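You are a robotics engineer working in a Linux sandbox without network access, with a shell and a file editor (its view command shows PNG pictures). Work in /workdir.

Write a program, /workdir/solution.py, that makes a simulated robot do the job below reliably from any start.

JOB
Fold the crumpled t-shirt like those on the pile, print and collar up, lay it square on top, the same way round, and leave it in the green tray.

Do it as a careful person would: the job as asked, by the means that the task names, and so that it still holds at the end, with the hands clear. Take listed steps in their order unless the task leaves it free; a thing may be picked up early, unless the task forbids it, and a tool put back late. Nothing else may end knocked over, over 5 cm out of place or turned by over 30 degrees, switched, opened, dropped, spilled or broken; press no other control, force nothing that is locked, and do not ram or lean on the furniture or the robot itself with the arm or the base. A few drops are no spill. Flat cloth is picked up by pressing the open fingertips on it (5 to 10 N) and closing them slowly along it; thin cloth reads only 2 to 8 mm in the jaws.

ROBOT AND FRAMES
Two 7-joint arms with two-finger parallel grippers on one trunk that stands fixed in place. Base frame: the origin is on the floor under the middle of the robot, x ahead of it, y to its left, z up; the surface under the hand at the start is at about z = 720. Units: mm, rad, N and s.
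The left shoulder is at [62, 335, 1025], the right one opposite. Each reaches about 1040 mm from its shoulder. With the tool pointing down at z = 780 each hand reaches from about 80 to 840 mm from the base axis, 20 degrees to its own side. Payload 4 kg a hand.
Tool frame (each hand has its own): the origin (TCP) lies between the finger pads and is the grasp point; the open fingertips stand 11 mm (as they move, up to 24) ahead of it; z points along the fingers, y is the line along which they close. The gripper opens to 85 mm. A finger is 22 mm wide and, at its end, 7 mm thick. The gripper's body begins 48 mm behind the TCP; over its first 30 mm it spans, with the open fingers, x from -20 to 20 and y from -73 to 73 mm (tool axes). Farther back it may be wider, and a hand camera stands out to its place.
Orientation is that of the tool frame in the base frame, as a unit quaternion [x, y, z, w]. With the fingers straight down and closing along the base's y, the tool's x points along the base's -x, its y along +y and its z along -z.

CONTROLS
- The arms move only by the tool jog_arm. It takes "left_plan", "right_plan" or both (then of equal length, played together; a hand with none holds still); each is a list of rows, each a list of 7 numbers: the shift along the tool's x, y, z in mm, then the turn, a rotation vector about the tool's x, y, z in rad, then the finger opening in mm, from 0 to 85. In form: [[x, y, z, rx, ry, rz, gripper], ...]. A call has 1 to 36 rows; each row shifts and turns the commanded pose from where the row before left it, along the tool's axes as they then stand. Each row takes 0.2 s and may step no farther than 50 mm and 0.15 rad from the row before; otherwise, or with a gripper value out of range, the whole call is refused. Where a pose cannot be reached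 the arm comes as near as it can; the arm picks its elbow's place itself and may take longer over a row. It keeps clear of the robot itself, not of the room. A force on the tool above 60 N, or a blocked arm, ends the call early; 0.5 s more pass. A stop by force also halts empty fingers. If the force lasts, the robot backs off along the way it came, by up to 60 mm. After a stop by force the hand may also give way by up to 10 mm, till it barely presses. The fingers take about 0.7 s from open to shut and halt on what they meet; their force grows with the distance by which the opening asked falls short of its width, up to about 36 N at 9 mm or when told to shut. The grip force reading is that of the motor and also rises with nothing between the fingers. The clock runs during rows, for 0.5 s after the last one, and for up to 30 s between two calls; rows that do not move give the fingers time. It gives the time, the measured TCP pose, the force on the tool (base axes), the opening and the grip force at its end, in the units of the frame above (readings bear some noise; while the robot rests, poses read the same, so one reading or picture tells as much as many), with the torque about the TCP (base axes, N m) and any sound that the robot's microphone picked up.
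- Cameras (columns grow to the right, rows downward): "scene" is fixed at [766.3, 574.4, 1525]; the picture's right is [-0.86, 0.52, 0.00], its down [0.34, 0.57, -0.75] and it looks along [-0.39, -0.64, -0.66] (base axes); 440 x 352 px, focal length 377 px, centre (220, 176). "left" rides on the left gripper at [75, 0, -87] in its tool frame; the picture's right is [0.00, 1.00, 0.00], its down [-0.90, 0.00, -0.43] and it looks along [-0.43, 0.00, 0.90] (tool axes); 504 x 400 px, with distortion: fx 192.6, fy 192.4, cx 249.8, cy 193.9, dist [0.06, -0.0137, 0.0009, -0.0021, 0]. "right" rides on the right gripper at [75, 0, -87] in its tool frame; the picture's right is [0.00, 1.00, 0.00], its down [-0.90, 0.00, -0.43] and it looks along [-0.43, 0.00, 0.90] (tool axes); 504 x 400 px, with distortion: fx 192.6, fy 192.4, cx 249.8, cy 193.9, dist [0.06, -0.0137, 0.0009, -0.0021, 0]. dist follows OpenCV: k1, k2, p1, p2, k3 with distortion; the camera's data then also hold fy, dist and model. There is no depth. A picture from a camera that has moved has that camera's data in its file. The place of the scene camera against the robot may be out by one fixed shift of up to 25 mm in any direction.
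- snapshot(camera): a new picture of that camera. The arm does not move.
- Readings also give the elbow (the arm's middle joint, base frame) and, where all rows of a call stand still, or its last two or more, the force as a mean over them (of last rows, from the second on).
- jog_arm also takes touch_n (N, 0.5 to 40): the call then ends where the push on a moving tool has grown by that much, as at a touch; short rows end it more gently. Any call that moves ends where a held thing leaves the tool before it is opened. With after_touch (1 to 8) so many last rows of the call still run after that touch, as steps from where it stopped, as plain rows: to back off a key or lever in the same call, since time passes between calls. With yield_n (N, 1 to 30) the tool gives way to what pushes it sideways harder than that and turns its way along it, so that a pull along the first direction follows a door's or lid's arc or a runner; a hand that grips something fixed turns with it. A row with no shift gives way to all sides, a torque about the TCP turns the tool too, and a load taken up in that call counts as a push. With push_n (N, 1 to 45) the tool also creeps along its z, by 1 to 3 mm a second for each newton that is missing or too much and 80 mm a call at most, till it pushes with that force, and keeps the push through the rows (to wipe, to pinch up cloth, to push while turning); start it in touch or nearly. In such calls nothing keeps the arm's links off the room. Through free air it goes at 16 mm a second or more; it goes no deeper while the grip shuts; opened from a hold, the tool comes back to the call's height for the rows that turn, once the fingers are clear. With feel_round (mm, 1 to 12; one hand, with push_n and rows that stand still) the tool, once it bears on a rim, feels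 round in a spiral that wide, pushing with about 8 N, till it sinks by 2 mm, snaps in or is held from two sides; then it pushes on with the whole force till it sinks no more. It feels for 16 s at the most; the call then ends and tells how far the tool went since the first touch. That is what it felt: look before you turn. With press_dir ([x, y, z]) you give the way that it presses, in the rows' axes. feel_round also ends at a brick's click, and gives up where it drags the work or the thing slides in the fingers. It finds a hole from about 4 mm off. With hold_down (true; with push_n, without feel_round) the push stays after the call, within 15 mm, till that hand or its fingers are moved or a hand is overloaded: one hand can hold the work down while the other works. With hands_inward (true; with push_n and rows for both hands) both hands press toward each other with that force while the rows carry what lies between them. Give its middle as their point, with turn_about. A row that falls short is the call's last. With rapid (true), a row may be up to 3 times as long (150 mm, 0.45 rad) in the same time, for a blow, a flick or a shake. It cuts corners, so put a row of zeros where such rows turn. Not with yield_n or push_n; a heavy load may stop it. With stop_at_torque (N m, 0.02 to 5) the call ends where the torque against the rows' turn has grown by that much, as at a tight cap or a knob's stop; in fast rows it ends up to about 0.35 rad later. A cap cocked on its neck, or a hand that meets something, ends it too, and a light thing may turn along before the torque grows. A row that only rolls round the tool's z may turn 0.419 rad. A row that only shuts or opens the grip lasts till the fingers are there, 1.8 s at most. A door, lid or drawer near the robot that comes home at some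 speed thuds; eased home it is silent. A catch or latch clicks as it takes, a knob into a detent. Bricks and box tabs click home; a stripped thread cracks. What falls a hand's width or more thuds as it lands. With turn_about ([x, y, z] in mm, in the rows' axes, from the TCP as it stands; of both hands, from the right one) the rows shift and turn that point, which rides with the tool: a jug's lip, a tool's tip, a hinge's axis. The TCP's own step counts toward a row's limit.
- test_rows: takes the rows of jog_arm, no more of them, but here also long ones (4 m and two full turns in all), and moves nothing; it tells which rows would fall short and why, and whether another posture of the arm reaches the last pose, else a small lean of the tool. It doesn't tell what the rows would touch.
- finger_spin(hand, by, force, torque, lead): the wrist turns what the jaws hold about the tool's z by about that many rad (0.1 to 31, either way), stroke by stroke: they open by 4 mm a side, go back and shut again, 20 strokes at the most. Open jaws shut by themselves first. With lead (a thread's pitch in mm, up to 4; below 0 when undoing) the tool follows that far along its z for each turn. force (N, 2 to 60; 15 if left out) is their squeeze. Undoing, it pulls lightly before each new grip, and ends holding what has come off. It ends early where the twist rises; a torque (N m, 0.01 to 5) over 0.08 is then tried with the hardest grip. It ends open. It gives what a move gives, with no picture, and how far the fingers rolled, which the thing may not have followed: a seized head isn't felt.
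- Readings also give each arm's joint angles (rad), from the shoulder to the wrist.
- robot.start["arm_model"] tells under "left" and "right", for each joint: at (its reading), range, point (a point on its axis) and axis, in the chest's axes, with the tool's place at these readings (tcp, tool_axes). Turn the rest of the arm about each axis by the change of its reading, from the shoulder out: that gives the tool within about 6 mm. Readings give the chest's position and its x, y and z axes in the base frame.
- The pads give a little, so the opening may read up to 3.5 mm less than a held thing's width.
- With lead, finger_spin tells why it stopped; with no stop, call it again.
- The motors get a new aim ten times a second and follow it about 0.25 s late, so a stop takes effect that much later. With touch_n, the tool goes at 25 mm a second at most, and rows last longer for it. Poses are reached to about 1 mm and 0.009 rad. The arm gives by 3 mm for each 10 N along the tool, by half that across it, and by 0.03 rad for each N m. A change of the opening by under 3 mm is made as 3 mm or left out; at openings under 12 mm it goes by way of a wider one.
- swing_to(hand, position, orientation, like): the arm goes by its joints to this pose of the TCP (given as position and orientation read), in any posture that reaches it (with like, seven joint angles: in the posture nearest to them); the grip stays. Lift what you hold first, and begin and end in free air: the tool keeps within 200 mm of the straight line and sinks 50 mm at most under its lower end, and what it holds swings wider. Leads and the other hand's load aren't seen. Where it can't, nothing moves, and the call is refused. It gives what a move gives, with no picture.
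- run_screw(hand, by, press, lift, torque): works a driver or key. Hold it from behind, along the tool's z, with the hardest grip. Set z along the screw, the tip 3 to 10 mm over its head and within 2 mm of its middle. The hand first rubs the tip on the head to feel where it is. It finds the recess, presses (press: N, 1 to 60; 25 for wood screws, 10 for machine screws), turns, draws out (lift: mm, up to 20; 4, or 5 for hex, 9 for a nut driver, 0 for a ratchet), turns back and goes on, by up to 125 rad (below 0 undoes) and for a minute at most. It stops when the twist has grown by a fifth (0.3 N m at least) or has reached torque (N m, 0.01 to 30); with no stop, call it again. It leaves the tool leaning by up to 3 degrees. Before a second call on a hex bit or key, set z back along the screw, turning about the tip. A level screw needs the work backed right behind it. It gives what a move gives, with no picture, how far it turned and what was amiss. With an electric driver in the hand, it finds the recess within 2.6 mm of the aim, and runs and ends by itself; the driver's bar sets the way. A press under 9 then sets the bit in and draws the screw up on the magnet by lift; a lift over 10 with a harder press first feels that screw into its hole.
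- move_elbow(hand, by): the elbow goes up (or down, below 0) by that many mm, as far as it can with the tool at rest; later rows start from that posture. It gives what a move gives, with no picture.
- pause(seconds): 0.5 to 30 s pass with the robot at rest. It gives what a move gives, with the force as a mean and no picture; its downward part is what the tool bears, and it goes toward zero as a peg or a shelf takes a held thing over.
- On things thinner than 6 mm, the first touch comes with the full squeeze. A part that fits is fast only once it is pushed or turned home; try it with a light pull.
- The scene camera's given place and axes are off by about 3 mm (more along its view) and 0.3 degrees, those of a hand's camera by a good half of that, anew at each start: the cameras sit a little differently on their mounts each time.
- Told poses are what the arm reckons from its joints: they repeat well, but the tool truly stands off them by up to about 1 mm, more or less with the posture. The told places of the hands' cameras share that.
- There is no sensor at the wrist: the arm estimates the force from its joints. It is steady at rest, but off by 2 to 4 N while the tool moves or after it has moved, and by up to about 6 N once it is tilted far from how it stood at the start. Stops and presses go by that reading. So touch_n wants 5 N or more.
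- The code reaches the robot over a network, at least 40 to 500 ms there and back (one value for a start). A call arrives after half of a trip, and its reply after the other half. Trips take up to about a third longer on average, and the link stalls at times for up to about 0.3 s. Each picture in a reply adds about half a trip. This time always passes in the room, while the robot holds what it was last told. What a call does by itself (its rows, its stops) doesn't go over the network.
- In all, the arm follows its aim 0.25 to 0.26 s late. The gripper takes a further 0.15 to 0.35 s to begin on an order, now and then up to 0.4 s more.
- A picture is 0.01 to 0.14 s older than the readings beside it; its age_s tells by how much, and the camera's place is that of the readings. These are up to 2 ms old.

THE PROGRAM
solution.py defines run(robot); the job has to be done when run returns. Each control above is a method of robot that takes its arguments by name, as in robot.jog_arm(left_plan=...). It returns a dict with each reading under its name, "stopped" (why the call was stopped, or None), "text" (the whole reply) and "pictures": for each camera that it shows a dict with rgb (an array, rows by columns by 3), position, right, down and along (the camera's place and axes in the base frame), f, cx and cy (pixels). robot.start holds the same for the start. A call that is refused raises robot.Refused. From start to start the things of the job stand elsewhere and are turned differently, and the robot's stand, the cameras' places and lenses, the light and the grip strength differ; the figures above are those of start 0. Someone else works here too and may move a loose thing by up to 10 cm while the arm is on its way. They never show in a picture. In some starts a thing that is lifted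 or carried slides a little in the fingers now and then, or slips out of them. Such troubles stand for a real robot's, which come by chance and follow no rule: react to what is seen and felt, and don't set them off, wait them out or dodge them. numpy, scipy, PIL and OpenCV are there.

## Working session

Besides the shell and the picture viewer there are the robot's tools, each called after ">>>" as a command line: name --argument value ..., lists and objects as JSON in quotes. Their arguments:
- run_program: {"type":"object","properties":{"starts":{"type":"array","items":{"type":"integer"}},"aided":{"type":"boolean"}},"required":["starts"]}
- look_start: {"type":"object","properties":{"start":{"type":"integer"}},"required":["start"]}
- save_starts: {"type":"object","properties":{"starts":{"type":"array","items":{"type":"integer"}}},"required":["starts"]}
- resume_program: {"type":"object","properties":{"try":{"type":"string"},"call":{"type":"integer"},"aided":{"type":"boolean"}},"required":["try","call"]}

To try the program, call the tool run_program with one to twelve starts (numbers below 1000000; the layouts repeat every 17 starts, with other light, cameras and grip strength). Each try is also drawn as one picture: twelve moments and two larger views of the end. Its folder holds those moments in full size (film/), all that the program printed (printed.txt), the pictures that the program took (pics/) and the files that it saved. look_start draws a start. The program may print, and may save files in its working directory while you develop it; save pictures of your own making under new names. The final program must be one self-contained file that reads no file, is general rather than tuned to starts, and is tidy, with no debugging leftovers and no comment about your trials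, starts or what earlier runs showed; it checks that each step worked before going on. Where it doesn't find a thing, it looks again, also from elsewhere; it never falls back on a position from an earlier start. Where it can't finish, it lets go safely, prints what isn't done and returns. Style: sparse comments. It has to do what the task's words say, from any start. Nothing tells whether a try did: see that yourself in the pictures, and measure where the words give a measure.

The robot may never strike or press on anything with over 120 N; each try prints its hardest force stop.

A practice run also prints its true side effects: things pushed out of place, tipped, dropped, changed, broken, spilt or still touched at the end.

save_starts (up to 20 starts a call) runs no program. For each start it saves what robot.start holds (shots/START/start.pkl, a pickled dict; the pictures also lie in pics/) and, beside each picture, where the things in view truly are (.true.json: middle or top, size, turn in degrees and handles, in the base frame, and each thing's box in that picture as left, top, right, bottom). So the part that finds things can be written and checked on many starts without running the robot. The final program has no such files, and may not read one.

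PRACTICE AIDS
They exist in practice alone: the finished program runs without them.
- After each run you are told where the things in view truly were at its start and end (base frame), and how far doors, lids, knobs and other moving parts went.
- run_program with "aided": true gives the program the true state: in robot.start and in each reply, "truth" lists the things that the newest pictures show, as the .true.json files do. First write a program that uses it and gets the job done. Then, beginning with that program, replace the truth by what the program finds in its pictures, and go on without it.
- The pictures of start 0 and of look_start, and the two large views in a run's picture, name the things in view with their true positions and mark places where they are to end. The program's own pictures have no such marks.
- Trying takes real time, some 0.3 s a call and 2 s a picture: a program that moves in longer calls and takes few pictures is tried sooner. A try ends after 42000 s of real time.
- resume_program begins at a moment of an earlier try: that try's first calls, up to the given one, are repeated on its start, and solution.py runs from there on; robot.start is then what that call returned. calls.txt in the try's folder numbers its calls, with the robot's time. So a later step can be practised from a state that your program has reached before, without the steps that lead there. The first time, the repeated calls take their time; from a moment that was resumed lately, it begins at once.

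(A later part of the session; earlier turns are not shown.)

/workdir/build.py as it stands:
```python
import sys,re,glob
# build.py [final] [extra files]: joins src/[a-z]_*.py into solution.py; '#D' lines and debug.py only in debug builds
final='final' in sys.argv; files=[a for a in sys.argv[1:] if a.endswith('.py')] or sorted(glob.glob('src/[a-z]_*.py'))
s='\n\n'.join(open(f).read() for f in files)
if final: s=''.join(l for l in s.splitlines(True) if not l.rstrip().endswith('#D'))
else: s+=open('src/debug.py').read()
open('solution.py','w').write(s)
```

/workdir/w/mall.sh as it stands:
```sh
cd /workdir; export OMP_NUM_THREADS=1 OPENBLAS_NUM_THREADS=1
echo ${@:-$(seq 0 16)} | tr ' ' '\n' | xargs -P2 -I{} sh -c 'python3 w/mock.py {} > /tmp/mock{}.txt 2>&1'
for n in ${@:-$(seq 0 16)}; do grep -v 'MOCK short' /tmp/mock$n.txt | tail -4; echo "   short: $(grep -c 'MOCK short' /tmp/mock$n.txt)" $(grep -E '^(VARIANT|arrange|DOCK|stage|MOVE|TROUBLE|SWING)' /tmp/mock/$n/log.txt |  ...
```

```bash
cd /workdir; python3 build.py; rm -rf /tmp/variants; bash w/mall.sh 2 3 4 9 11 13 16 7; for n in 4 9 16; do echo == $n; egrep '^(SHIRT|MOVE|carry)' /tmp/mock/$n/log.txt | cut -c1-130; done
```

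```text
layout 2 sim 184 real 23 cloth in pile frame [-94. -84.] [104.  84.] gap 75 basket off [-0. -0.] [0. 0.] MB 223
   short: 0 VARIANT {'end': 1, 'face': 1, 'arch': 0.3, 'bite':,arrange 122 26,stage 210 350 484 -108 -1.75 tray 0.00 0.00,tip,ends,shoulders,DOCK 400 -340 -1.25,
layout 3 sim 200 real 26 cloth in pile frame [-118.  -85.] [111.  75.] gap 86 basket off [-0.  0.] [1. 0.] MB 225
   short: 0 VARIANT {'end': 1, 'face': -1, 'arch': 0.3, 'bite',arrange 78 29,stage 70 140 460 -36 1.57 tray 70 170,tip,ends,shoulders,DOCK 460 160 -1.25,
Not done: the shirt does not come to lie flat.
layout 4 sim 147 real 23 cloth in pile frame [-211.  260.] [-16. 673.] gap 160 basket off [-0.  1.] [0. 0.] MB 209
   short: 0 VARIANT {'end': -1, 'face': 1, 'arch': 0.3, 'bite',arrange 53 27,stage 0.00 110 460 36 -1.57 tray 0.00 0.00,tip,ends,shoulders,ends,tip,ends,tip,TROUBLE the shirt does not come to lie flat,
Not done: the shirt does not come to lie flat.
layout 9 sim 153 real 23 cloth in pile frame [-601. -231.] [-231.  -71.] gap 95 basket off [ 0. -0.] [0. 0.] MB 216
   short: 0 VARIANT {'end': 1, 'face': -1, 'arch': 0.3, 'bite',arrange 111 75,stage 140 260 556 36 -1.57 tray 0.00 0.00,tip,shoulders,hem,hem,hem,tip,tip,TROUBLE the shirt does not come to lie flat,
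layout 11 sim 198 real 28 cloth in pile frame [-110.  -87.] [111.  92.] gap 52 basket off [0. 0.] [-0. -0.] MB 230
   short: 0 VARIANT {'end': 1, 'face': 1, 'arch': 0.3, 'bite':,arrange 56 31,stage 0.00 0.00 460 36 -1.57 tray 140 -200,tip,ends,tip,ends,shoulders,DOCK 400 -220 0.80,
layout 13 sim 232 real 31 cloth in pile frame [-123.  -77.] [102.  91.] gap 92 basket off [ 0. -0.] [-0.  1.] MB 229
   short: 0 VARIANT {'end': -1, 'face': -1, 'arch': 0.3, 'bite,arrange 216 161,stage 0.00 260 652 72 -1.57 tray 0.00 0.00,tip,ends,shoulders,ends,shoulders,hem,DOCK 560 -140 -0.40,
Not done: the shirt does not come to lie flat.
layout 16 sim 153 real 22 cloth in pile frame [-477.  226.] [-214.  643.] gap 84 basket off [ 0. -0.] [0. 0.] MB 212
   short: 0 VARIANT {'end': 1, 'face': 1, 'arch': 0.3, 'bite':,arrange 78 46,stage 0.00 230 496 24 -1.57 tray 0.00 0.00,tip,ends,tip,ends,shoulders,hem,hem,TROUBLE the shirt does not come to lie flat,
layout 7 sim 220 real 27 cloth in pile frame [-102.  -91.] [107.  89.] gap 97 basket off [-0.  1.] [-0. -0.] MB 229
   short: 0 VARIANT {'end': 1, 'face': -1, 'arch': 0.3, 'bite',arrange 207 175,stage -70 350 568 96 -1.22 tray 0.00 0.00,tip,ends,shoulders,ends,shoulders,DOCK 500 -120 0.80,
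== 4
MOVE tip
carry ['left'] 0.84 363 459 724 0.59 0.00 0.00 0.00 470 -400 1040 0.00 0.00 0.00 85
SHIRT 0.38 557 3.30 -1.28 flaw 226 wr 11 area 39552 bar None hem 76 shoulders 219 sleeves 265
MOVE ends
carry ['right', 'left'] 0.17 536 200 720 -0.51 0.00 0.00 0.00 454 -162 720 0.07 0.00 0.00 0.00
SHIRT 0.59 577 21 -2.31 flaw 207 wr 157 area 69488 bar None hem 193 shoulders 6.08 sleeves 60
MOVE shoulders
carry ['right', 'left'] 0.52 397 -14 720 -1.14 0.00 0.00 0.00 563 -151 720 -0.32 0.00 0.00 0.00
SHIRT 0.52 447 -4.27 -1.81 flaw 82 wr 8.76 area 85480 bar None hem 23 shoulders 68 sleeves 75
MOVE ends
carry ['right', 'left'] 0.29 366 194 720 0.62 0.00 0.00 0.00 583 -93 720 1.07 0.00 0.00 0.00
SHIRT 0.55 577 11 -2.28 flaw 203 wr 158 area 69636 bar None hem 189 shoulders 25 sleeves 66
MOVE tip
carry ['left'] 0.38 595 217 720 -0.34 0.00 0.00 0.00 470 -400 1040 0.00 0.00 0.00 85
SHIRT 0.38 560 45 -1.73 flaw 254 wr 11 area 31792 bar None hem 239 shoulders 102 sleeves 211
MOVE ends
carry ['right', 'left'] 0.16 460 228 720 0.19 0.00 0.00 0.00 530 -125 720 0.69 0.00 0.00 0.00
SHIRT 0.50 565 14 -2.34 flaw 197 wr 154 area 70232 bar None hem 183 shoulders 33 sleeves 61
MOVE tip
carry ['right'] 0.49 470 400 1040 0.00 0.00 0.00 85 592 -138 720 0.68 0.00 0.00 0.00
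== 9
MOVE tip
carry ['left'] 0.92 596 437 724 0.47 0.00 0.00 0.00 470 -400 1040 0.00 0.00 0.00 85
SHIRT 0.60 662 10 2.99 flaw 237 wr 177 area 50160 bar None hem 225 shoulders 4.60 sleeves 4.69
MOVE shoulders
carry ['right', 'left'] 0.74 541 142 720 1.01 0.00 0.00 0.00 497 -81 720 1.83 0.00 0.00 0.00
SHIRT 0.54 556 -1.83 -1.54 flaw 219 wr 11 area 52668 bar None hem 5.66 shoulders 196 sleeves 134
MOVE hem
carry ['left', 'right'] 2.74 681 178 720 -1.71 0.00 0.00 0.00 432 164 720 -1.36 0.00 0.00 0.00
SHIRT 0.40 542 45 1.63 flaw 229 wr 11 area 51552 bar None hem 8.59 shoulders 196 sleeves 136
MOVE hem
carry ['left', 'right'] 0.55 422 -136 720 -0.59 0.00 0.00 0.00 674 -123 720 0.70 0.00 0.00 0.00
SHIRT 0.40 551 43 1.60 flaw 237 wr 11 area 50516 bar None hem 6.80 shoulders 200 sleeves 136
MOVE hem
carry ['left', 'right'] 0.54 427 -137 720 -0.61 0.00 0.00 0.00 684 -121 720 0.68 0.00 0.00 0.00
SHIRT 0.38 559 24 0.26 flaw 193 wr 11 area 46940 bar None hem 122 shoulders 183 sleeves 252
MOVE tip
carry ['left'] 0.35 420 -146 720 -0.74 0.00 0.00 0.00 470 -400 1040 0.00 0.00 0.00 85
SHIRT 0.40 694 -0.42 -2.89 flaw 319 wr 157 area 29320 bar None hem 305 shoulders 17 sleeves 92
MOVE tip
carry ['left'] 0.44 537 168 720 0.87 0.00 0.00 0.00 470 -400 1040 0.00 0.00 0.00 85
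== 16
MOVE tip
carry ['left'] 0.62 427 410 724 -1.13 0.00 0.00 0.00 470 -400 1040 0.00 0.00 0.00 85
SHIRT 0.38 401 22 1.43 flaw 239 wr 11 area 37296 bar None hem 224 shoulders 117 sleeves 204
MOVE ends
carry ['right', 'left'] 0.07 478 196 720 0.14 0.00 0.00 0.00 504 -177 720 0.33 0.00 0.00 0.00
SHIRT 0.53 602 16 -2.37 flaw 209 wr 153 area 68048 bar None hem 196 shoulders 16 sleeves 52
MOVE tip
carry ['left'] 0.37 625 212 720 -0.14 0.00 0.00 0.00 470 -400 1040 0.00 0.00 0.00 85
SHIRT 0.42 594 26 -1.65 flaw 239 wr 11 area 35940 bar None hem 225 shoulders 107 sleeves 213
MOVE ends
carry ['right', 'left'] 0.03 495 210 720 0.10 0.00 0.00 0.00 548 -149 720 0.07 0.00 0.00 0.00
SHIRT 0.47 608 47 -2.67 flaw 210 wr 162 area 66220 bar None hem 195 shoulders 5.00 sleeves 80
MOVE shoulders
carry ['right', 'left'] 0.66 428 80 720 -1.51 0.00 0.00 0.00 532 -116 720 -0.69 0.00 0.00 0.00
SHIRT 0.52 502 62 1.65 flaw 220 wr 10 area 50568 bar None hem 10 shoulders 219 sleeves 199
MOVE hem
carry ['right', 'left'] 1.91 625 -92 720 -2.77 0.11 0.04 0.00 382 -126 720 -0.57 0.00 0.00 0.00
SHIRT 0.53 434 66 -3.11 flaw 210 wr 11 area 49040 bar None hem 5.24 shoulders 204 sleeves 228
MOVE hem
carry ['right', 'left'] 1.03 609 198 720 -0.90 0.00 0.00 0.00 609 -50 720 -1.83 0.00 0.00 0.00
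```

```bash
cd /workdir; ls; wc -l src/*.py; python3 build.py; rm -rf /tmp/variants; wc -l solution.py; ls runs | tail -20; free -m
```

```text
build.py
old
pics
runs
shots
solution.py
src
start0
w
  269 src/a_base.py
  226 src/b_sight.py
  141 src/c_shirt.py
  225 src/d_plan.py
   30 src/debug.py
  380 src/e_job.py
 1271 total
1279 solution.py
007_start39
007_start40
007_start41
007_start42
007_start44
007_start46
007_start47
008_start51
008_start52
008_start53
008_start54
008_start55
008_start56
008_start58
008_start59
008_start60
008_start62
008_start64
008_start66
009_start1
               total        used        free      shared  buff/cache   available
Mem:            3984         369        3511          13         327        3615
Swap:              0           0           0
```

```bash
cd /workdir; cat src/e_job.py
```

```text
# ---------------------------------------------------------------- the job

EMPTY = 1.0         # shut fingers read less than this with nothing in them
ATTEMPTS = 1


class Job:
    def __init__(self, robot):
        self.arms, self.flat = Arms(robot), Pattern()
        self.bins, self.homes = {}, {}
        self.table = self.stage = self.way = self.pile = None
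        self.in_basket, self.tips_taken, self.leeway = True, 0, 1.0

    # ---- looking

    def look(self, centre, apart=170):
        """Views from both hands over a place on the table."""
        ahead = facing(centre)
        self.arms.go((FAST, {hand: pose(centre - 90 * ahead + SIDE[hand] * apart * left_of(ahead), 1120,
                                        angle_of(ahead), 0.2 * ahead, 85) for hand in HANDS}))
        return [View(self.arms.picture(hand)) for hand in HANDS]

    def peer(self, centre):
        """Two close views from one hand."""
        hand = hand_for(centre)
        ahead, views = outward(hand, centre), []
        for side in (-50, 50):
            spot = leaned(hand, pose(centre - 25 * ahead + side * left_of(ahead), 940, angle_of(ahead), 0.2 * ahead, 85))
            self.arms.go((FAST, {**PARK, hand: altered(spot, -300 * (spot[4:6] - 0.2 * ahead))}))
            views.append(View(self.arms.picture(hand)))
        return views

    def survey(self):
        views = []
        for centre, apart in (((570, 0), 330), ((700, 0), 470), ((450, 0), 470)):
            views += self.look(np.array(centre, float), apart)
            bins = {kind: container(views, kind) for kind in RIM}
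            if all(mask is not None for mask in bins.values()):
                self.bins, self.table = bins, table_top(views, bins['basket'] | bins['tray'])
                return
        raise Trouble('the basket and the tray were not both found')

    def see(self, kind):
        """Close views of the basket or the tray, wherever it stands now."""
        for _ in range(3):
            expected = middle_of(self.bins[kind])
            views = self.peer(expected)
            found = container(views, kind)
            if found is None:
                self.survey()
                continue
            self.bins[kind] = found
            if dist(middle_of(found), expected) < 45:
                return views
        raise Trouble(f'the {kind} is not found')

    def see_pile(self):
        self.pile = pile_in(self.see('tray'), self.bins['tray'])
        log('pile', self.pile.centre, angle_of(self.pile.way), self.pile.length, self.pile.width, self.pile.z, (self.pile.bar - self.pile.centre) @ frame_of(self.pile.way).T)  #D

    def see_cloth(self, centre, z=TABLE + 4):
        """Views and outline of the cloth on the bare table; the outline is None without any."""
        bare = self.table & (depth_in(self.bins['tray'] | self.bins['basket']) < -10)
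        for _ in range(2):
            views = self.look(centre)
            mask = cloth_in(views, z, bare)
            if area(mask) < 9000:
                return views, None
            seen_from, centre = centre, np.clip(middle_of(mask), (420, -300), (700, 300))
            if dist(centre, seen_from) < 150:
                break
        return views, mask

    def walls(self):
        return np.minimum(*(np.abs(depth_in(mask)) for mask in self.bins.values()))

    # ---- pinching and carrying

    def nip(self, opened, shut, feel):
        """Press the open fingers on the cloth and close them along it."""
        arms = self.arms
        firm = next(iter(opened)) if len(opened) == 1 else None
        holding = {hand: altered(p, up=6) for hand, p in arms.at.items() if hand not in opened and p[6] == 0}
        arms.go((50, {**holding, **{hand: altered(p, up=feel or 30) for hand, p in opened.items()}}),
                *([] if feel else [(15, opened)]), firm=firm)
        if feel:
            arms.play([{hand: altered(p, up=-3) for hand, p in opened.items()}], touch_n=6)
        lifts = {hand: max(arms.at[hand][2] - p[2], 0) + np.clip((arms.force(hand)[2] - 6) / 3.3, 0, 15) for hand, p in opened.items()}
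        arms.play(between(arms.at, {hand: altered(shut[hand], up=lift) for hand, lift in lifts.items()}, 5, 1), pressing=True, tolerant=True)
        for _ in range(2):
            if any(arms.width(hand) > 9 and arms.squeeze(hand) < 25 for hand in opened):
                arms.wait()
        log('pinched', *[arms.width(hand) for hand in opened], *[arms.squeeze(hand) for hand in opened])  #D

    def pinch(self, carry, feel):
        """Take the cloth at the grips: one hand after the other where both cannot stand upright, deeper after a miss."""
        arms, grips = self.arms, carry.grips
        ready = {**carry.shut, **{hand: grip.opening(carry.shut[hand]) for hand, grip in grips.items()}}
        arms.go((FAST, {hand: altered(p, up=130 * (hand in grips)) for hand, p in ready.items()}))
        arms.raise_elbows()
        for hands in [list(grips)] if min(arm_gap(ready), arm_gap(carry.shut)) > 3 else [[hand] for hand in grips]:
            for deeper in (0, 7, 14):
                shut = {hand: altered(carry.shut[hand], deeper * grips[hand].inward, -deeper / 7) for hand in hands}
                if deeper:
                    arms.go((50, {hand: altered(arms.at[hand], up=30, gap=grips[hand].gap + deeper) for hand in hands}))
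                self.nip({hand: grips[hand].opening(p, 1.5 * deeper) for hand, p in shut.items()}, shut, feel)
                hands = [hand for hand in hands if arms.width(hand) < EMPTY]
                if not hands:
                    break
            else:
                raise Trouble('a pinch came up empty')

    def release(self, ways):
        """Open the fingers and draw them off the cloth, each hand along its way."""
        at = self.arms.at
        self.arms.go((FAST, {hand: altered(at[hand], gap=22) for hand in ways}),
                     (14, {hand: altered(at[hand], 22 * way, 8, gap=26) for hand, way in ways.items()}),
                     (60, {hand: altered(at[hand], 35 * way, 110, gap=40) for hand, way in ways.items()}))

    def carry(self, grips, paths, feel=0):
        """Pinch, follow the best of the paths and let go. The last `feel` mm down to the cloth go by touch."""
        carry = Carry(self.arms.at, grips, paths, self.walls())
        self.pinch(carry, feel)
        self.arms.go(*carry.legs)
        self.arms.picture('scene')  #D
        log('carried', *[self.arms.width(hand) for hand in carry.grips])  #D
        if min(self.arms.width(hand) for hand in carry.grips) < EMPTY:
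            raise Trouble('the shirt slipped from the fingers')
        self.release({hand: unit(carry.legs[-1][1][hand][:2] - carry.legs[-3][1][hand][:2]) for hand in carry.grips})

    def let_go(self):
        """Set down on the stage whatever hangs from the hands, open them and lift them clear."""
        arms = self.arms
        holding = [hand for hand in HANDS if arms.at[hand][6] == 0 and arms.at[hand][2] > TABLE + 120]
        with contextlib.suppress(Trouble):
            if holding:
                shift = self.stage - np.mean([arms.at[hand][:2] for hand in holding], 0)
                over = {hand: pose(arms.at[hand][:2] + shift, max(arms.at[hand][2], 1000), arms.at[hand][3]) for hand in holding}
                arms.go((CARRY, {**PARK, **over}), (60, {hand: pose(p, TABLE + 60, p[3]) for hand, p in over.items()}))
        with contextlib.suppress(Trouble):
            arms.play([{hand: altered(p, gap=max(p[6], 30)) for hand, p in arms.at.items()}], tolerant=True)
            arms.go((60, {hand: altered(p, up=max(0, 900 - p[2])) for hand, p in arms.at.items()}))
            arms.raise_elbows()

    # ---- making room

    def slide(self, kind, views, centre, way):
        """Take the basket or the tray by its rim and slide it to this place and way round."""
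        arms, box = self.arms, Box(self.bins[kind])
        turn = wrap(2 * (angle_of(way) - angle_of(box.way))) / 2
        hand, poses = rim_hold(kind, box, centre, turn, cloth_in(views, RIM[kind] - 15, self.bins[kind]))
        start, end = poses[0], poses[-1]
        arms.go((FAST, {**PARK, hand: altered(start, up=150, gap=34)}), (60, {hand: altered(start, up=35, gap=34)}))
        arms.play([{hand: altered(start, gap=34)}], touch_n=12)
        if arms.at[hand][2] > start[2] + 8:
            raise Trouble(f'the fingers met something at the rim of the {kind}')
        arms.go((FAST, {hand: start}))
        if arms.width(hand) < EMPTY:
            raise Trouble(f'the fingers missed the rim of the {kind}')
        self.homes.setdefault(kind, box)
        arms.go(*[(40, {hand: p}) for p in poses[1:] + [end]], firm=hand)
        arms.go((FAST, {hand: altered(end, gap=30)}), (60, {hand: altered(end, up=120, gap=30)}))
        self.bins[kind] = painted(centre + (outline(self.bins[kind]) - box.centre) @ frame_of(heading(turn)))

    def make_room(self):
        """Slide the basket, and the tray if need be, off a stage on which the shirt can lie flat."""
        self.see_pile()
        for _ in range(4):
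            views = self.see('basket')
            shifts, self.stage, self.way = arrange(self.table, self.bins, self.pile)
            log('stage', shifts['basket'], self.stage, angle_of(self.way), 'tray', shifts['tray'])  #D
            try:
                for kind, shift in shifts.items():
                    if shift.any():
                        self.move_to(kind, Box(self.bins[kind]).centre + shift, Box(self.bins[kind]).way, views if kind == 'basket' else None)
                return
            except Trouble as trouble:
                log('TROUBLE', trouble)  #D
                self.let_go()
                self.see('tray')
        raise Trouble('no room could be made on the table')

    def move_to(self, kind, centre, way, views=None):
        self.slide(kind, views or self.see(kind), centre, way)
        self.see(kind)
        box = Box(self.bins[kind])
        log('slid', kind, box.centre - centre, box.way @ left_of(way))  #D
        if dist(box.centre, centre) > 20 or abs(box.way @ left_of(way)) > 0.2:
            raise Trouble(f'the {kind} did not go where it was slid')

    def put_back(self, kind):
        home = self.homes[kind]
        for _ in range(3):
            try:
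                return self.move_to(kind, home.centre, home.way)
            except Trouble as trouble:
                log('TROUBLE', trouble)  #D
                self.let_go()
        print(f'Not done: the {kind} is not back in its place.')

    # ---- spreading

    def draw_out(self, grip, feel=30):
        """Lift the shirt by one tip and lay it out as a strip."""
        self.tips_taken += 1
        paths = []
        for travel in (self.way, -self.way):
            turn = wrap(angle_of(travel) - angle_of(-grip.inward))
            for share in (0, 1):
                paths.append((lay_path([grip], self.stage + 205 * travel, travel, share * turn, 430, drag=40, rise=70), 0.3 - 0.3 * share))
        self.carry([grip], paths, feel)

    def spread(self, grips, keep, travels, hang, slack):
        """Lift the shirt by two grips and lay it flat. `keep` is the way of travel that keeps the same face up."""
        paths = []
        for travel in travels:
            for way in keep:
                for turn in wrap(angle_of(travel) - angle_of(way)) + np.array([0, -2, 2]) * np.pi:
                    if abs(turn) < 3.7:
                        paths.append((lay_path(grips, self.stage + (hang - 10) / 2 * travel, travel, turn, hang, slack=slack), 0))
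        self.carry(grips, paths)

    def spread_by(self, shirt, hold):
        grips = shirt.grips(hold)
        collar = -1 if hold == 'hem' else 1
        out = collar * left_of(unit(grips[1].point - grips[0].point))
        hang = {'hem': 365, 'shoulders': 335, 'sleeves': 275}[hold]
        self.spread(grips, [out if shirt.bar is None else -out], [collar * VARIANT['face'] * self.way], hang, 6)

    def spread_ends(self, grips):
        out = left_of(unit(grips[1].point - grips[0].point))
        self.spread(grips, [out, -out], [left_of(self.way), -left_of(self.way)], 290, 15)

    def first_way(self, moves):
        """Make the first of the moves that the hands can make, and give its name."""
        for name, move, *arguments in moves:
            with contextlib.suppress(NoWay):
                log('MOVE', name)  #D
                move(*arguments)
                return name
        raise Trouble('no part of the shirt can be pinched')

    def tip_moves(self, mask, **options):
        """Moves that draw the shirt out by a tip; another tip comes first each time."""
        tips = loose_tips(mask, **options)
        first = self.tips_taken % min(len(tips), 3)
        return [('tip', self.draw_out, grip) for grip in tips[first:] + tips[:first]]

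    def fetch(self):
        """Bring the shirt to the stage from the basket or from the tray."""
        heap = cloth_in(self.see('basket'), TABLE + 12, self.bins['basket'])
        if area(heap) > 5000:
            self.first_way(self.tip_moves(heap, z=TABLE + 4))
            self.in_basket, self.tips_taken = False, 0
            return
        self.in_basket = False
        raise Trouble('the shirt is not found')

    def unfold(self):
        """Spread the shirt until it lies flat on its face."""
        last = None
        for _ in range(7):
            try:
                views, mask = (None, None) if self.in_basket else self.see_cloth(self.stage)
                if mask is None:
                    self.fetch()
                    continue
                shirt = Shirt(views, mask, self.flat)
                log('SHIRT', shirt.score, shirt.centre, angle_of(shirt.way), 'flaw', shirt.flaw(), 'wr', 100 * shirt.wrinkles(), 'area', area(shirt.mask), 'bar', shirt.bar, *[x for h in HOLDS for x in (h, shirt.exposure(h))])  #D
                if shirt.flat_on_its_face(self.leeway):
                    return shirt
                holds = sorted((hold for hold in HOLDS if shirt.exposure(hold) < 12), key=lambda hold: (hold == 'sleeves', hold == last))
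                moves, ends = [(hold, self.spread_by, shirt, hold) for hold in holds], shirt.ends()
                if dist(ends[0].point, ends[1].point) > 350 and last != 'ends':
                    moves.insert(len(moves) if shirt.score > 0.5 else 0, ('ends', self.spread_ends, ends))
                last = self.first_way(moves + self.tip_moves(mask))
            except Trouble as trouble:
                log('TROUBLE', trouble)  #D
                self.let_go()
        raise Trouble('the shirt does not come to lie flat')

    # ---- folding

    def see_folded(self, shirt, pattern):
        views, mask = self.see_cloth(shirt.centre)
        if mask is None:
            raise Trouble('the shirt is not on the table')
        shirt = Shirt(views, mask, pattern, shirt.way)
        log('FOLDED', shirt.score, shirt.centre, angle_of(shirt.way), 'flaw', shirt.flaw())  #D
        if shirt.flaw() > 20 * self.leeway + 20:
            raise Trouble('a side fold came out crooked')
        return shirt

    def fold_side(self, shirt, side, half):
        grips = [shirt.grip_at((HEM[0] + 24, side * HEM[1]), (0, -side), 18),
                 shirt.grip_at((SLEEVE[0], side * SLEEVE[1]), (0, -side), 24)]
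        goals = [shirt.place(shirt.local(grip.point) * [1, -1] + (0, side * (2 * half + taken_up))) for grip, taken_up in zip(grips, (4, 16))]
        self.carry(grips, [(fold_path(grips, goals, TABLE + 12), 0)])

    def fold_over(self, shirt):
        face = VARIANT['face']
        grips = [shirt.grip_at((184 if face > 0 else HEM[0], side * 70), (-face, 0), 28 if face > 0 else 22, swivel=0.4) for side in (1, -1)]
        goals = [shirt.place(shirt.local(grip.point) * [-1, 1] - (8, 0)) for grip in grips]
        self.carry(grips, [(fold_path(grips, goals, TABLE + 20, VARIANT['arch']), 0)])

    def see_bundle(self, centre, way):
        views, mask = self.see_cloth(centre, TABLE + 12)
        if mask is None:
            raise Trouble('the shirt is not on the table')
        bundle = Bundle(views, mask, TABLE + 20, way)
        log('BUNDLE', bundle.centre, angle_of(bundle.way), bundle.length, bundle.width, None if bundle.bar is None else (bundle.bar - bundle.centre) @ frame_of(bundle.way).T)  #D
        return bundle

    def fold(self, shirt):
        """Fold both sides in and the collar over to the hem."""
        half = self.pile.width / 2 + 3
        self.fold_side(shirt, 1, half)
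        shirt = self.see_folded(shirt, Pattern(half))
        self.fold_side(shirt, -1, half)
        shirt = self.see_folded(shirt, Pattern(half, half))
        self.fold_over(shirt)
        return self.see_bundle(shirt.place((-100 * VARIANT['face'], 0)), -VARIANT['face'] * shirt.way)

    # ---- stacking

    def bring_tray(self, bundle):
        """Slide the tray to where both hands can lay the folded shirt on the pile."""
        self.see_pile()
        box, grips, options = Box(self.bins['tray']), bundle.grips(VARIANT['end'], VARIANT['bite']), []
        for cost, centre, turn in docks(self.table, self.bins, bundle.mask, angle_of(self.pile.way) - angle_of(VARIANT['face'] * bundle.way)):
            with contextlib.suppress(NoWay):
                rim_hold('tray', box, centre, turn, self.pile.mask)
                paths = stack_paths(grips, bundle, centre, self.pile.way @ frame_of(heading(turn)), self.pile.z)
                options.append((cost + 100 * Carry(self.arms.at, grips, paths, None).cost, centre, turn))
                log('dock', cost, centre, turn, options[-1][0])  #D
        if not options:
            raise Trouble('the tray cannot be brought within reach of both hands')
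        _, centre, turn = min(options, key=lambda option: option[0])
        log('DOCK', centre, turn)  #D
        if turn or dist(centre, box.centre) > 15:
            self.move_to('tray', centre, box.way @ frame_of(heading(turn)))
            self.see_pile()

    def stack(self, bundle):
        self.bring_tray(bundle)
        bundle = self.see_bundle(bundle.centre, bundle.way)
        self.peer(bundle.centre)  #D
        grips = bundle.grips(VARIANT['end'], VARIANT['bite'])
        self.carry(grips, stack_paths(grips, bundle, self.pile.centre, self.pile.way, self.pile.z))
        log('STACKED')  #D
        self.see('tray')
        self.arms.picture('scene')  #D

    def work(self):
        self.survey()
        self.make_room()
        for attempt in range(ATTEMPTS):
            self.leeway = 1 + 0.15 * attempt
            try:
                return self.stack(self.fold(self.unfold()))
            except Trouble as trouble:
                log('TROUBLE', trouble)  #D
                if attempt == ATTEMPTS - 1:
                    raise
                self.let_go()


def run(robot):
    debug_start(robot)  #D
    job = Job(robot)
    try:
        job.work()
    except Trouble as trouble:
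        print(f'Not done: {trouble}.')
        job.let_go()
    for kind in ('tray', 'basket'):
        if kind in job.homes:
            job.put_back(kind)
    with contextlib.suppress(Trouble):
        job.arms.go((FAST, PARK))
```

```bash
cd /workdir; cat src/d_plan.py; cat src/debug.py
```

```text
# ---------------------------------------------------------------- planning
# A station is (pace, the held points as x, y, z, how far they have turned since the pinch).

FAST, CARRY = 110, 80
PARK = {hand: pose((470, 400 * SIDE[hand]), 1040, 0, gap=85) for hand in HANDS}
STAGE = np.array([(a * x, b * y) for x, y in ((235, 0), (225, 70), (205, 140), (140, 185), (74, 222), (0, 222), (90, 70))
                  for a in (1, -1) for b in (1, -1)], float)


class Grip:
    """A pinch `bite` mm inside an edge: one finger pins the cloth, the other sweeps the edge up to it."""

    def __init__(self, edge, inward, bite, z=TABLE, swivel=1.6):
        self.point, self.inward, self.gap, self.z, self.swivel = edge + bite * inward, inward, bite + 20, z, swivel

    def opening(self, shut, wider=0):
        """The open pose from which the fingers close to this one."""
        closing, gap = axes(shut)[:, 1], self.gap + wider
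        shift = -gap / 2 * (closing[:2] @ self.inward) * closing
        return altered(shut, shift[:2], shift[2], gap=gap)

    def poses(self, hand, walls):
        """Costs and poses of the ways to pinch here."""
        for off, half_turns in itertools.product((0, 0.35, -0.35, 0.7, -0.7, 1.1, -1.1, 1.5), range(-2, 2)):
            yaw = angle_of(self.inward) + off + np.pi * (half_turns + 0.5)
            if abs(off) > self.swivel or twist(hand, self.point, yaw) > TWIST:
                continue
            shut = pose(self.point, self.z, yaw)
            try:
                shut[4:6] = leaned(hand, self.opening(leaned(hand, shut, True)), True)[4:6]
            except Trouble:
                continue
            knuckles = self.opening(shut)[:2] + np.outer(np.linspace(-1, 1, 7), left_of(heading(yaw))) * (self.gap / 2 + 20)
            if walls is None or sample(walls, knuckles).min() > 14:
                yield 0.7 * abs(off) + 2 * math.hypot(*shut[4:6]), shut


class Carry:
    """The best way to pinch at the grips and take them through the stations of one of the paths."""

    def __init__(self, at, grips, paths, walls):
        poses = {(hand, i): list(grip.poses(hand, walls)) for hand in HANDS for i, grip in enumerate(grips)}
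        best = np.inf
        for hands, (path, extra) in itertools.product(itertools.permutations(HANDS, len(grips)), paths):
            try:
                cost, shut, legs = self.tried(at, hands, path, poses)
            except Trouble:
                continue
            if cost + extra < best:
                best, self.grips, self.shut, self.legs = cost + extra, dict(zip(hands, grips)), shut, legs
        if best == np.inf:
            raise NoWay('the hands cannot make the move')
        self.cost = best
        log('carry', list(self.grips), best, *self.shut.values())  #D

    @staticmethod
    def tried(at, hands, path, poses):
        if len(hands) == 2:
            for _, points, _ in path:
                line = SIDE[hands[0]] * (points[0, :2] - points[1, :2])
                if unit(line) @ left_of(facing(points[:, :2].mean(0))) < -0.45:
                    raise Trouble('the arms would cross')
        total, shut, close = 0, dict(PARK), dist(path[0][1][0], path[0][1][-1]) < 200
        for i, hand in enumerate(hands):
            options = []
            for cost, p in poses[hand, i]:
                wound = max(twist(hand, points[i], p[3] + turn) for _, points, turn in path)
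                toward = unit(path[0][1][1 - i, :2] - p[:2]) @ heading(p[3]) if len(hands) == 2 else 0
                lean = leaned(hand, pose(path[-1][1][i], path[-1][1][i, 2], 0))[4:6]
                under = max(0, -lean @ heading(p[3] + path[-1][2]))
                if wound < TWIST and under < 0.35:
                    options.append((cost + 0.08 * abs(p[3] - at[hand][3]) + (0.15 + 0.4 * close) * toward + under + max(wound - 2.3, 0), p))
            if not options:
                raise Trouble('no pinch suits')
            cost, shut[hand] = min(options, key=lambda option: option[0])
            total += cost
        total += 0.5 * max(dist(p, shut[other]) for hand in hands for other, p in settled(shut, hand).items())
        legs = [(pace, {hand: pose(points[i], points[i, 2], shut[hand][3] + turn) for i, hand in enumerate(hands)})
                for pace, points, turn in path]
        leans = [max(math.hypot(*p[4:6]) for p in settled({**PARK, **goal}).values()) for _, goal in legs]
        return total + 0.5 * max(leans) + leans[-1] + 0.15 * abs(path[-1][2]), shut, legs


def lay_path(grips, end, travel, turn, hang, floor=TABLE, drag=55, slack=0, rise=35, pace=CARRY):
    """Lift what hangs from the grips, turn it, and draw it out along `travel` till they are round `end`."""
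    points = np.array([grip.point for grip in grips])
    middle = points.mean(0)
    spread = points - middle
    taut = spread * (1 + slack / max(dist(points[0], points[-1]), 1))
    start, top = end - (hang + drag) * travel, floor + hang + rise
    slow = 0.45 * pace

    def station(pace, centre, z, share, offsets=taut):
        return pace, np.column_stack([centre + offsets @ frame_of(heading(share * turn)), np.full(len(grips), z)]), share * turn

    path = [station(slow, middle, grips[0].z + 35, 0, spread), station(pace, middle, top, 0)]
    path += [station(pace, middle + k * (start - 20 * travel - middle), top, k) for k in (0.25, 0.5, 0.75, 1)]
    return path + [station(slow, start - 10 * travel, floor + hang + 10, 1),
                   station(slow, start + 0.3 * hang * travel, floor + 0.75 * hang, 1),
                   station(slow, end - 30 * travel, floor + 35, 1), station(slow, end, floor + 12, 1)]


def stack_paths(grips, bundle, centre, way, z):
    """Paths that lay the folded shirt, held at one end, on a pile with this centre, way to the collar and height."""
    end, face = VARIANT['end'], VARIANT['face']
    reach = (grips[0].point - bundle.centre) @ bundle.way
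    turns = wrap(angle_of(way) - angle_of(face * bundle.way)) + np.array([0, -2, 2]) * np.pi
    return [(lay_path(grips, centre + (reach + 3) * way, end * way, turn, bundle.length / 2 + abs(reach), z + 6,
                      drag=8 if end > 0 else 30, slack=4, rise=55, pace=50), 0) for turn in turns if abs(turn) < 3.7]


def fold_path(grips, goals, landing, arch=0.36):
    """Arcs that bring the grips over to their goals."""
    path = []
    for phase in np.linspace(0, np.pi, 9)[1:]:
        share = (1 - np.cos(phase)) / 2
        rows = [(*(grip.point + share * (goal - grip.point)),
                 grip.z + share * (landing - grip.z) + np.sin(phase) * (arch * dist(goal, grip.point) + 4))
                for grip, goal in zip(grips, goals)]
        path.append((60, np.array(rows), 0))
    return path


def strain(centres, way):
    """How far the hands would have to stretch or cramp to fold a shirt that lies at these centres."""
    frame, cost = frame_of(way), 0
    near = -np.sign(frame[1, 0])
    for hand in HANDS:
        if SIDE[hand] * way[1] > 0:
            own = [(74, 205), (74, -205), (165, -110 * near), (-160, 70 * near)]
        else:
            own = [(-180, 125), (-180, -125), (140, 100 * near)]
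        reach = np.linalg.norm(centres[:, None] + own @ frame - SHOULDER[hand][:2], axis=2)
        cost += 0.5 * np.clip(reach.max(1) - 670, 0, None) + 0.6 * np.clip(280 - reach.min(1), 0, None)
    return cost


def stages(table, tray):
    """Costs, centres and ways to the collar of the places where the hands could spread and fold the shirt."""
    centres, on_table, found = np.mgrid[400:701:12, -300:421:12].reshape(2, -1).T, depth_in(table), []
    for angle in np.radians(np.arange(40, 141, 10)):
        way = np.sign(tray[1]) * heading(angle)
        cost = crowding(on_table, centres[:, None] + STAGE @ frame_of(way), 29) + strain(centres, way)
        cost += 70 * np.abs(angle - np.pi / 2 - np.arctan2(centres[:, 1], centres[:, 0]))
        cost += 0.03 * np.linalg.norm(centres - [510, 0], axis=1) + 0.25 * np.clip(np.abs(centres[:, 1]) - 100, 0, None)
        found.append(np.column_stack([cost, centres, np.tile(way, (len(cost), 1))]))
    found = np.vstack(found)
    found = found[found[:, 0].argsort()[:4000]]
    return found[:, 0], found[:, 1:3], found[:, 3:]


def crowding(room, outlines, margin):
    return 0.3 * np.clip(margin - sample(room, outlines).min(-1), 0, None) ** 2


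def slides(mask, table):
    """The shifts that keep the basket or the tray on the table and within one hand's reach."""
    rim, middle, on_table = outline(mask)[::5], middle_of(mask), depth_in(table)
    shifts = [np.array([x, side * y], float) for x in (0, -70, 70, 140, 210) for side in (1, -1) for y in range(80, 561, 30)]
    return [np.zeros(2)] + [
        shift for shift in shifts if sample(on_table, rim + shift).min() > -15
        and any(dist(middle, shoulder[:2]) < 760 and 340 < dist(middle + shift, shoulder[:2]) < 660 for shoulder in SHOULDER.values())]


def docks(table, bins, cloth, swing):
    """Costs, centres and turns of places for the tray within both hands' reach, beside the folded shirt.

    With the tray as it stands, the hands would have to turn the shirt by `swing`."""
    room = np.minimum.reduce([depth_in(table) + 10, -depth_in(bins['basket']) - 25, -depth_in(cloth) - 62])
    middle = Box(bins['tray']).centre
    rim, centres = beads(outline(bins['tray']), 25)[0] - middle, np.vstack([middle, np.mgrid[400:761:20, -420:421:20].reshape(2, -1).T])
    reach = np.max([np.linalg.norm(centres - shoulder[:2], axis=1) for shoulder in SHOULDER.values()], 0)
    base = 0.5 * np.clip(reach - 640, 0, None) + 0.02 * np.linalg.norm(centres - middle, axis=1) + 15 * (centres != middle).any(1)
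    for turn in (0, 0.4, -0.4, 0.8, -0.8, 1.25, -1.25):
        swept = np.hstack([middle + k * (centres - middle)[:, None] + rim @ frame_of(heading(k * turn)) for k in np.linspace(0.15, 1, 8)])
        cost = base + crowding(room, swept, 0) + 25 * abs(turn) + 150 * max(abs(wrap(swing + turn)) - 1.7, 0)
        yield cost.min(), centres[cost.argmin()], turn


def arrange(table, bins, pile):
    """How far to slide the basket and then the tray aside, and the centre and way of the stage that this leaves."""
    base, centres, ways = stages(table, pile.centre)
    outlines = centres[:, None] + STAGE[:, :1] * ways[:, None] + STAGE[:, 1:] * ways[:, None, ::-1] * [-1, 1]
    room, costs = {kind: -depth_in(mask) for kind, mask in bins.items()}, {}
    for kind, margin, effort in (('basket', 46, 15), ('tray', 54, 15)):
        costs[kind] = [(shift, crowding(room[kind], outlines - shift, margin) + effort * shift.any() + 0.03 * math.hypot(*shift))
                       for shift in slides(bins[kind], table)]
    rim, steps, options = outline(bins['basket'])[::8], np.linspace(0.25, 1, 4)[:, None, None], []
    for first, one in costs['basket']:
        if first.any() and sample(room['tray'], rim + steps * first).min() < 20:
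            continue
        totals = [(base + one + other, second) for second, other in costs['tray']
                  if not second.any() or sample(room['tray'], rim + first - steps * second).min() >= 20]
        total, second = min(totals, key=lambda option: option[0].min())
        options.append((total.min(), {'basket': first, 'tray': second}, centres[total.argmin()], ways[total.argmin()]))
    best = (np.inf,)
    for cost, shifts, centre, way in sorted(options, key=lambda option: option[0])[:30]:
        if cost < best[0]:
            moved = {kind: painted(outline(bins[kind]) + shift) for kind, shift in shifts.items()}
            bundle = painted(centre + np.array([(0, 90), (-195, 90), (-195, -90), (0, -90)]) @ frame_of(way))
            cost += min(dock[0] for dock in docks(table, moved, bundle, angle_of(pile.way) - angle_of(-way)))
            best = min(best, (cost, shifts, centre, way), key=lambda option: option[0])
    log('arrange', best[0], min(option[0] for option in options))  #D
    return best[1:]


def rim_hold(kind, box, centre, turn, heap):
    """The hand, and its poses on the rim as it slides a container to this centre and turns it."""
    off_cloth, options = -depth_in(heap), []
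    shares = np.linspace(0, 1, 2 + int(abs(turn) / 0.14))
    for normal, half in zip((*frame_of(box.way), *-frame_of(box.way)), np.tile(box.size / 2, 2)):
        for along, hand in itertools.product((0, -35, 35, -70, 70), HANDS):
            arm = (half - 3) * normal + along * left_of(normal)
            spots = np.array([box.centre + k * (centre - box.centre) + arm @ frame_of(heading(k * turn)) for k in shares])
            if sample(off_cloth, spots[0]) < 24 or spots[:, 0].max() > FAR - 60:
                continue
            for cost, p in Grip(spots[0], -normal, 0, RIM[kind] - 22, swivel=0).poses(hand, None):
                poses = [pose(spot, p[2], p[3] + k * turn, p[4:6] @ frame_of(heading(k * turn))) for k, spot in zip(shares, spots)]
                if all(reachable(hand, q) and twist(hand, q, q[3]) < TWIST for q in poses):
                    lever = abs(arm @ left_of(unit(centre - box.centre)))
                    away = np.linalg.norm(spots - (450, 300 * SIDE[hand]), axis=1).max()
                    options.append((cost + 0.1 * abs(p[3]) + 0.003 * lever + 0.002 * away, hand, poses))
    if not options:
        raise NoWay(f'the {kind} cannot be slid there')
    return min(options, key=lambda option: option[0])[1:]


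import time as _time, os as _os
_T = {'real': _time.time(), 't': 0}
VARIANT = {}
def debug_start(robot):
    _os.makedirs('/tmp/variants', exist_ok=True)
    for n in range(9999):
        try: _os.mkdir('/tmp/variants/%d' % n); break
        except FileExistsError: pass
    VARIANT.update(end=(1, 1, -1)[n % 3], face=(1, -1)[n % 2], arch=0.3); VARIANT['bite'] = 36 if VARIANT['end'] > 0 else 30
    log('VARIANT', VARIANT)
def _f(v): return ' '.join(str(int(round(x))) if abs(x) > 9 else '%.2f' % x for x in np.nan_to_num(np.ravel(v), posinf=9999))
def log(*a):
    with open('log.txt', 'a') as f: print(*[_f(x) if isinstance(x, (np.ndarray, float, np.floating)) else x for x in a], file=f)
def log_move(arms, track, options):
    L = arms.state; now = _time.time()
    log(' . t%.1f dt%.1f r%.0f n%d' % (L['t'], L['t'] - _T['t'], now - _T['real'], len(track)), *[
        '%s[%s e%.0f F%s w%.1f g%.0f el%.0f]' % (h[0], _f(g[:4])+' l%.2f' % math.hypot(*g[4:6]), dist(arms.measured(h, g[3], 0)[:3], g[:3]), ','.join('%.0f' % x for x in arms.force(h)), arms.width(h), arms.squeeze(h), dist(L[h + '_elbow'], skeleton(h, g)[1])) for h, g in track[-1].items()], (L['stopped'] or '')[:90])
    log('  joints', *[' '.join('%.2f' % x for x in L[h + '_joint angles']) + ' |' for h in HANDS])
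    _T.update(real=now, t=L['t'])
    for ln in L['text'].split('\n'):
        if ln and not ln.startswith(('t:', 'left_', 'right_', 'chest', 'left joints', 'right joints', 'stopped', 'stops so far')): log('    >', ln[:250])
def log_snap(camera, reply):
    for x in reply.get('truth') or []:
        if x['name'].startswith('folded') and x['centre'][2] > 745 and _T.get('pile') != x['centre']: log('  truepile', x['centre'], x['yaw']); _T['pile'] = x['centre']
        if x['name'] == 'yellow t-shirt':
            line = ' '.join('%s=%s' % (k, _f(v) if not isinstance(v, str) else v) for k, v in x.items() if k not in ('name', 'box'))
            if line != _T.get('line'): log('  truth', line)
            _T['line'] = line
```

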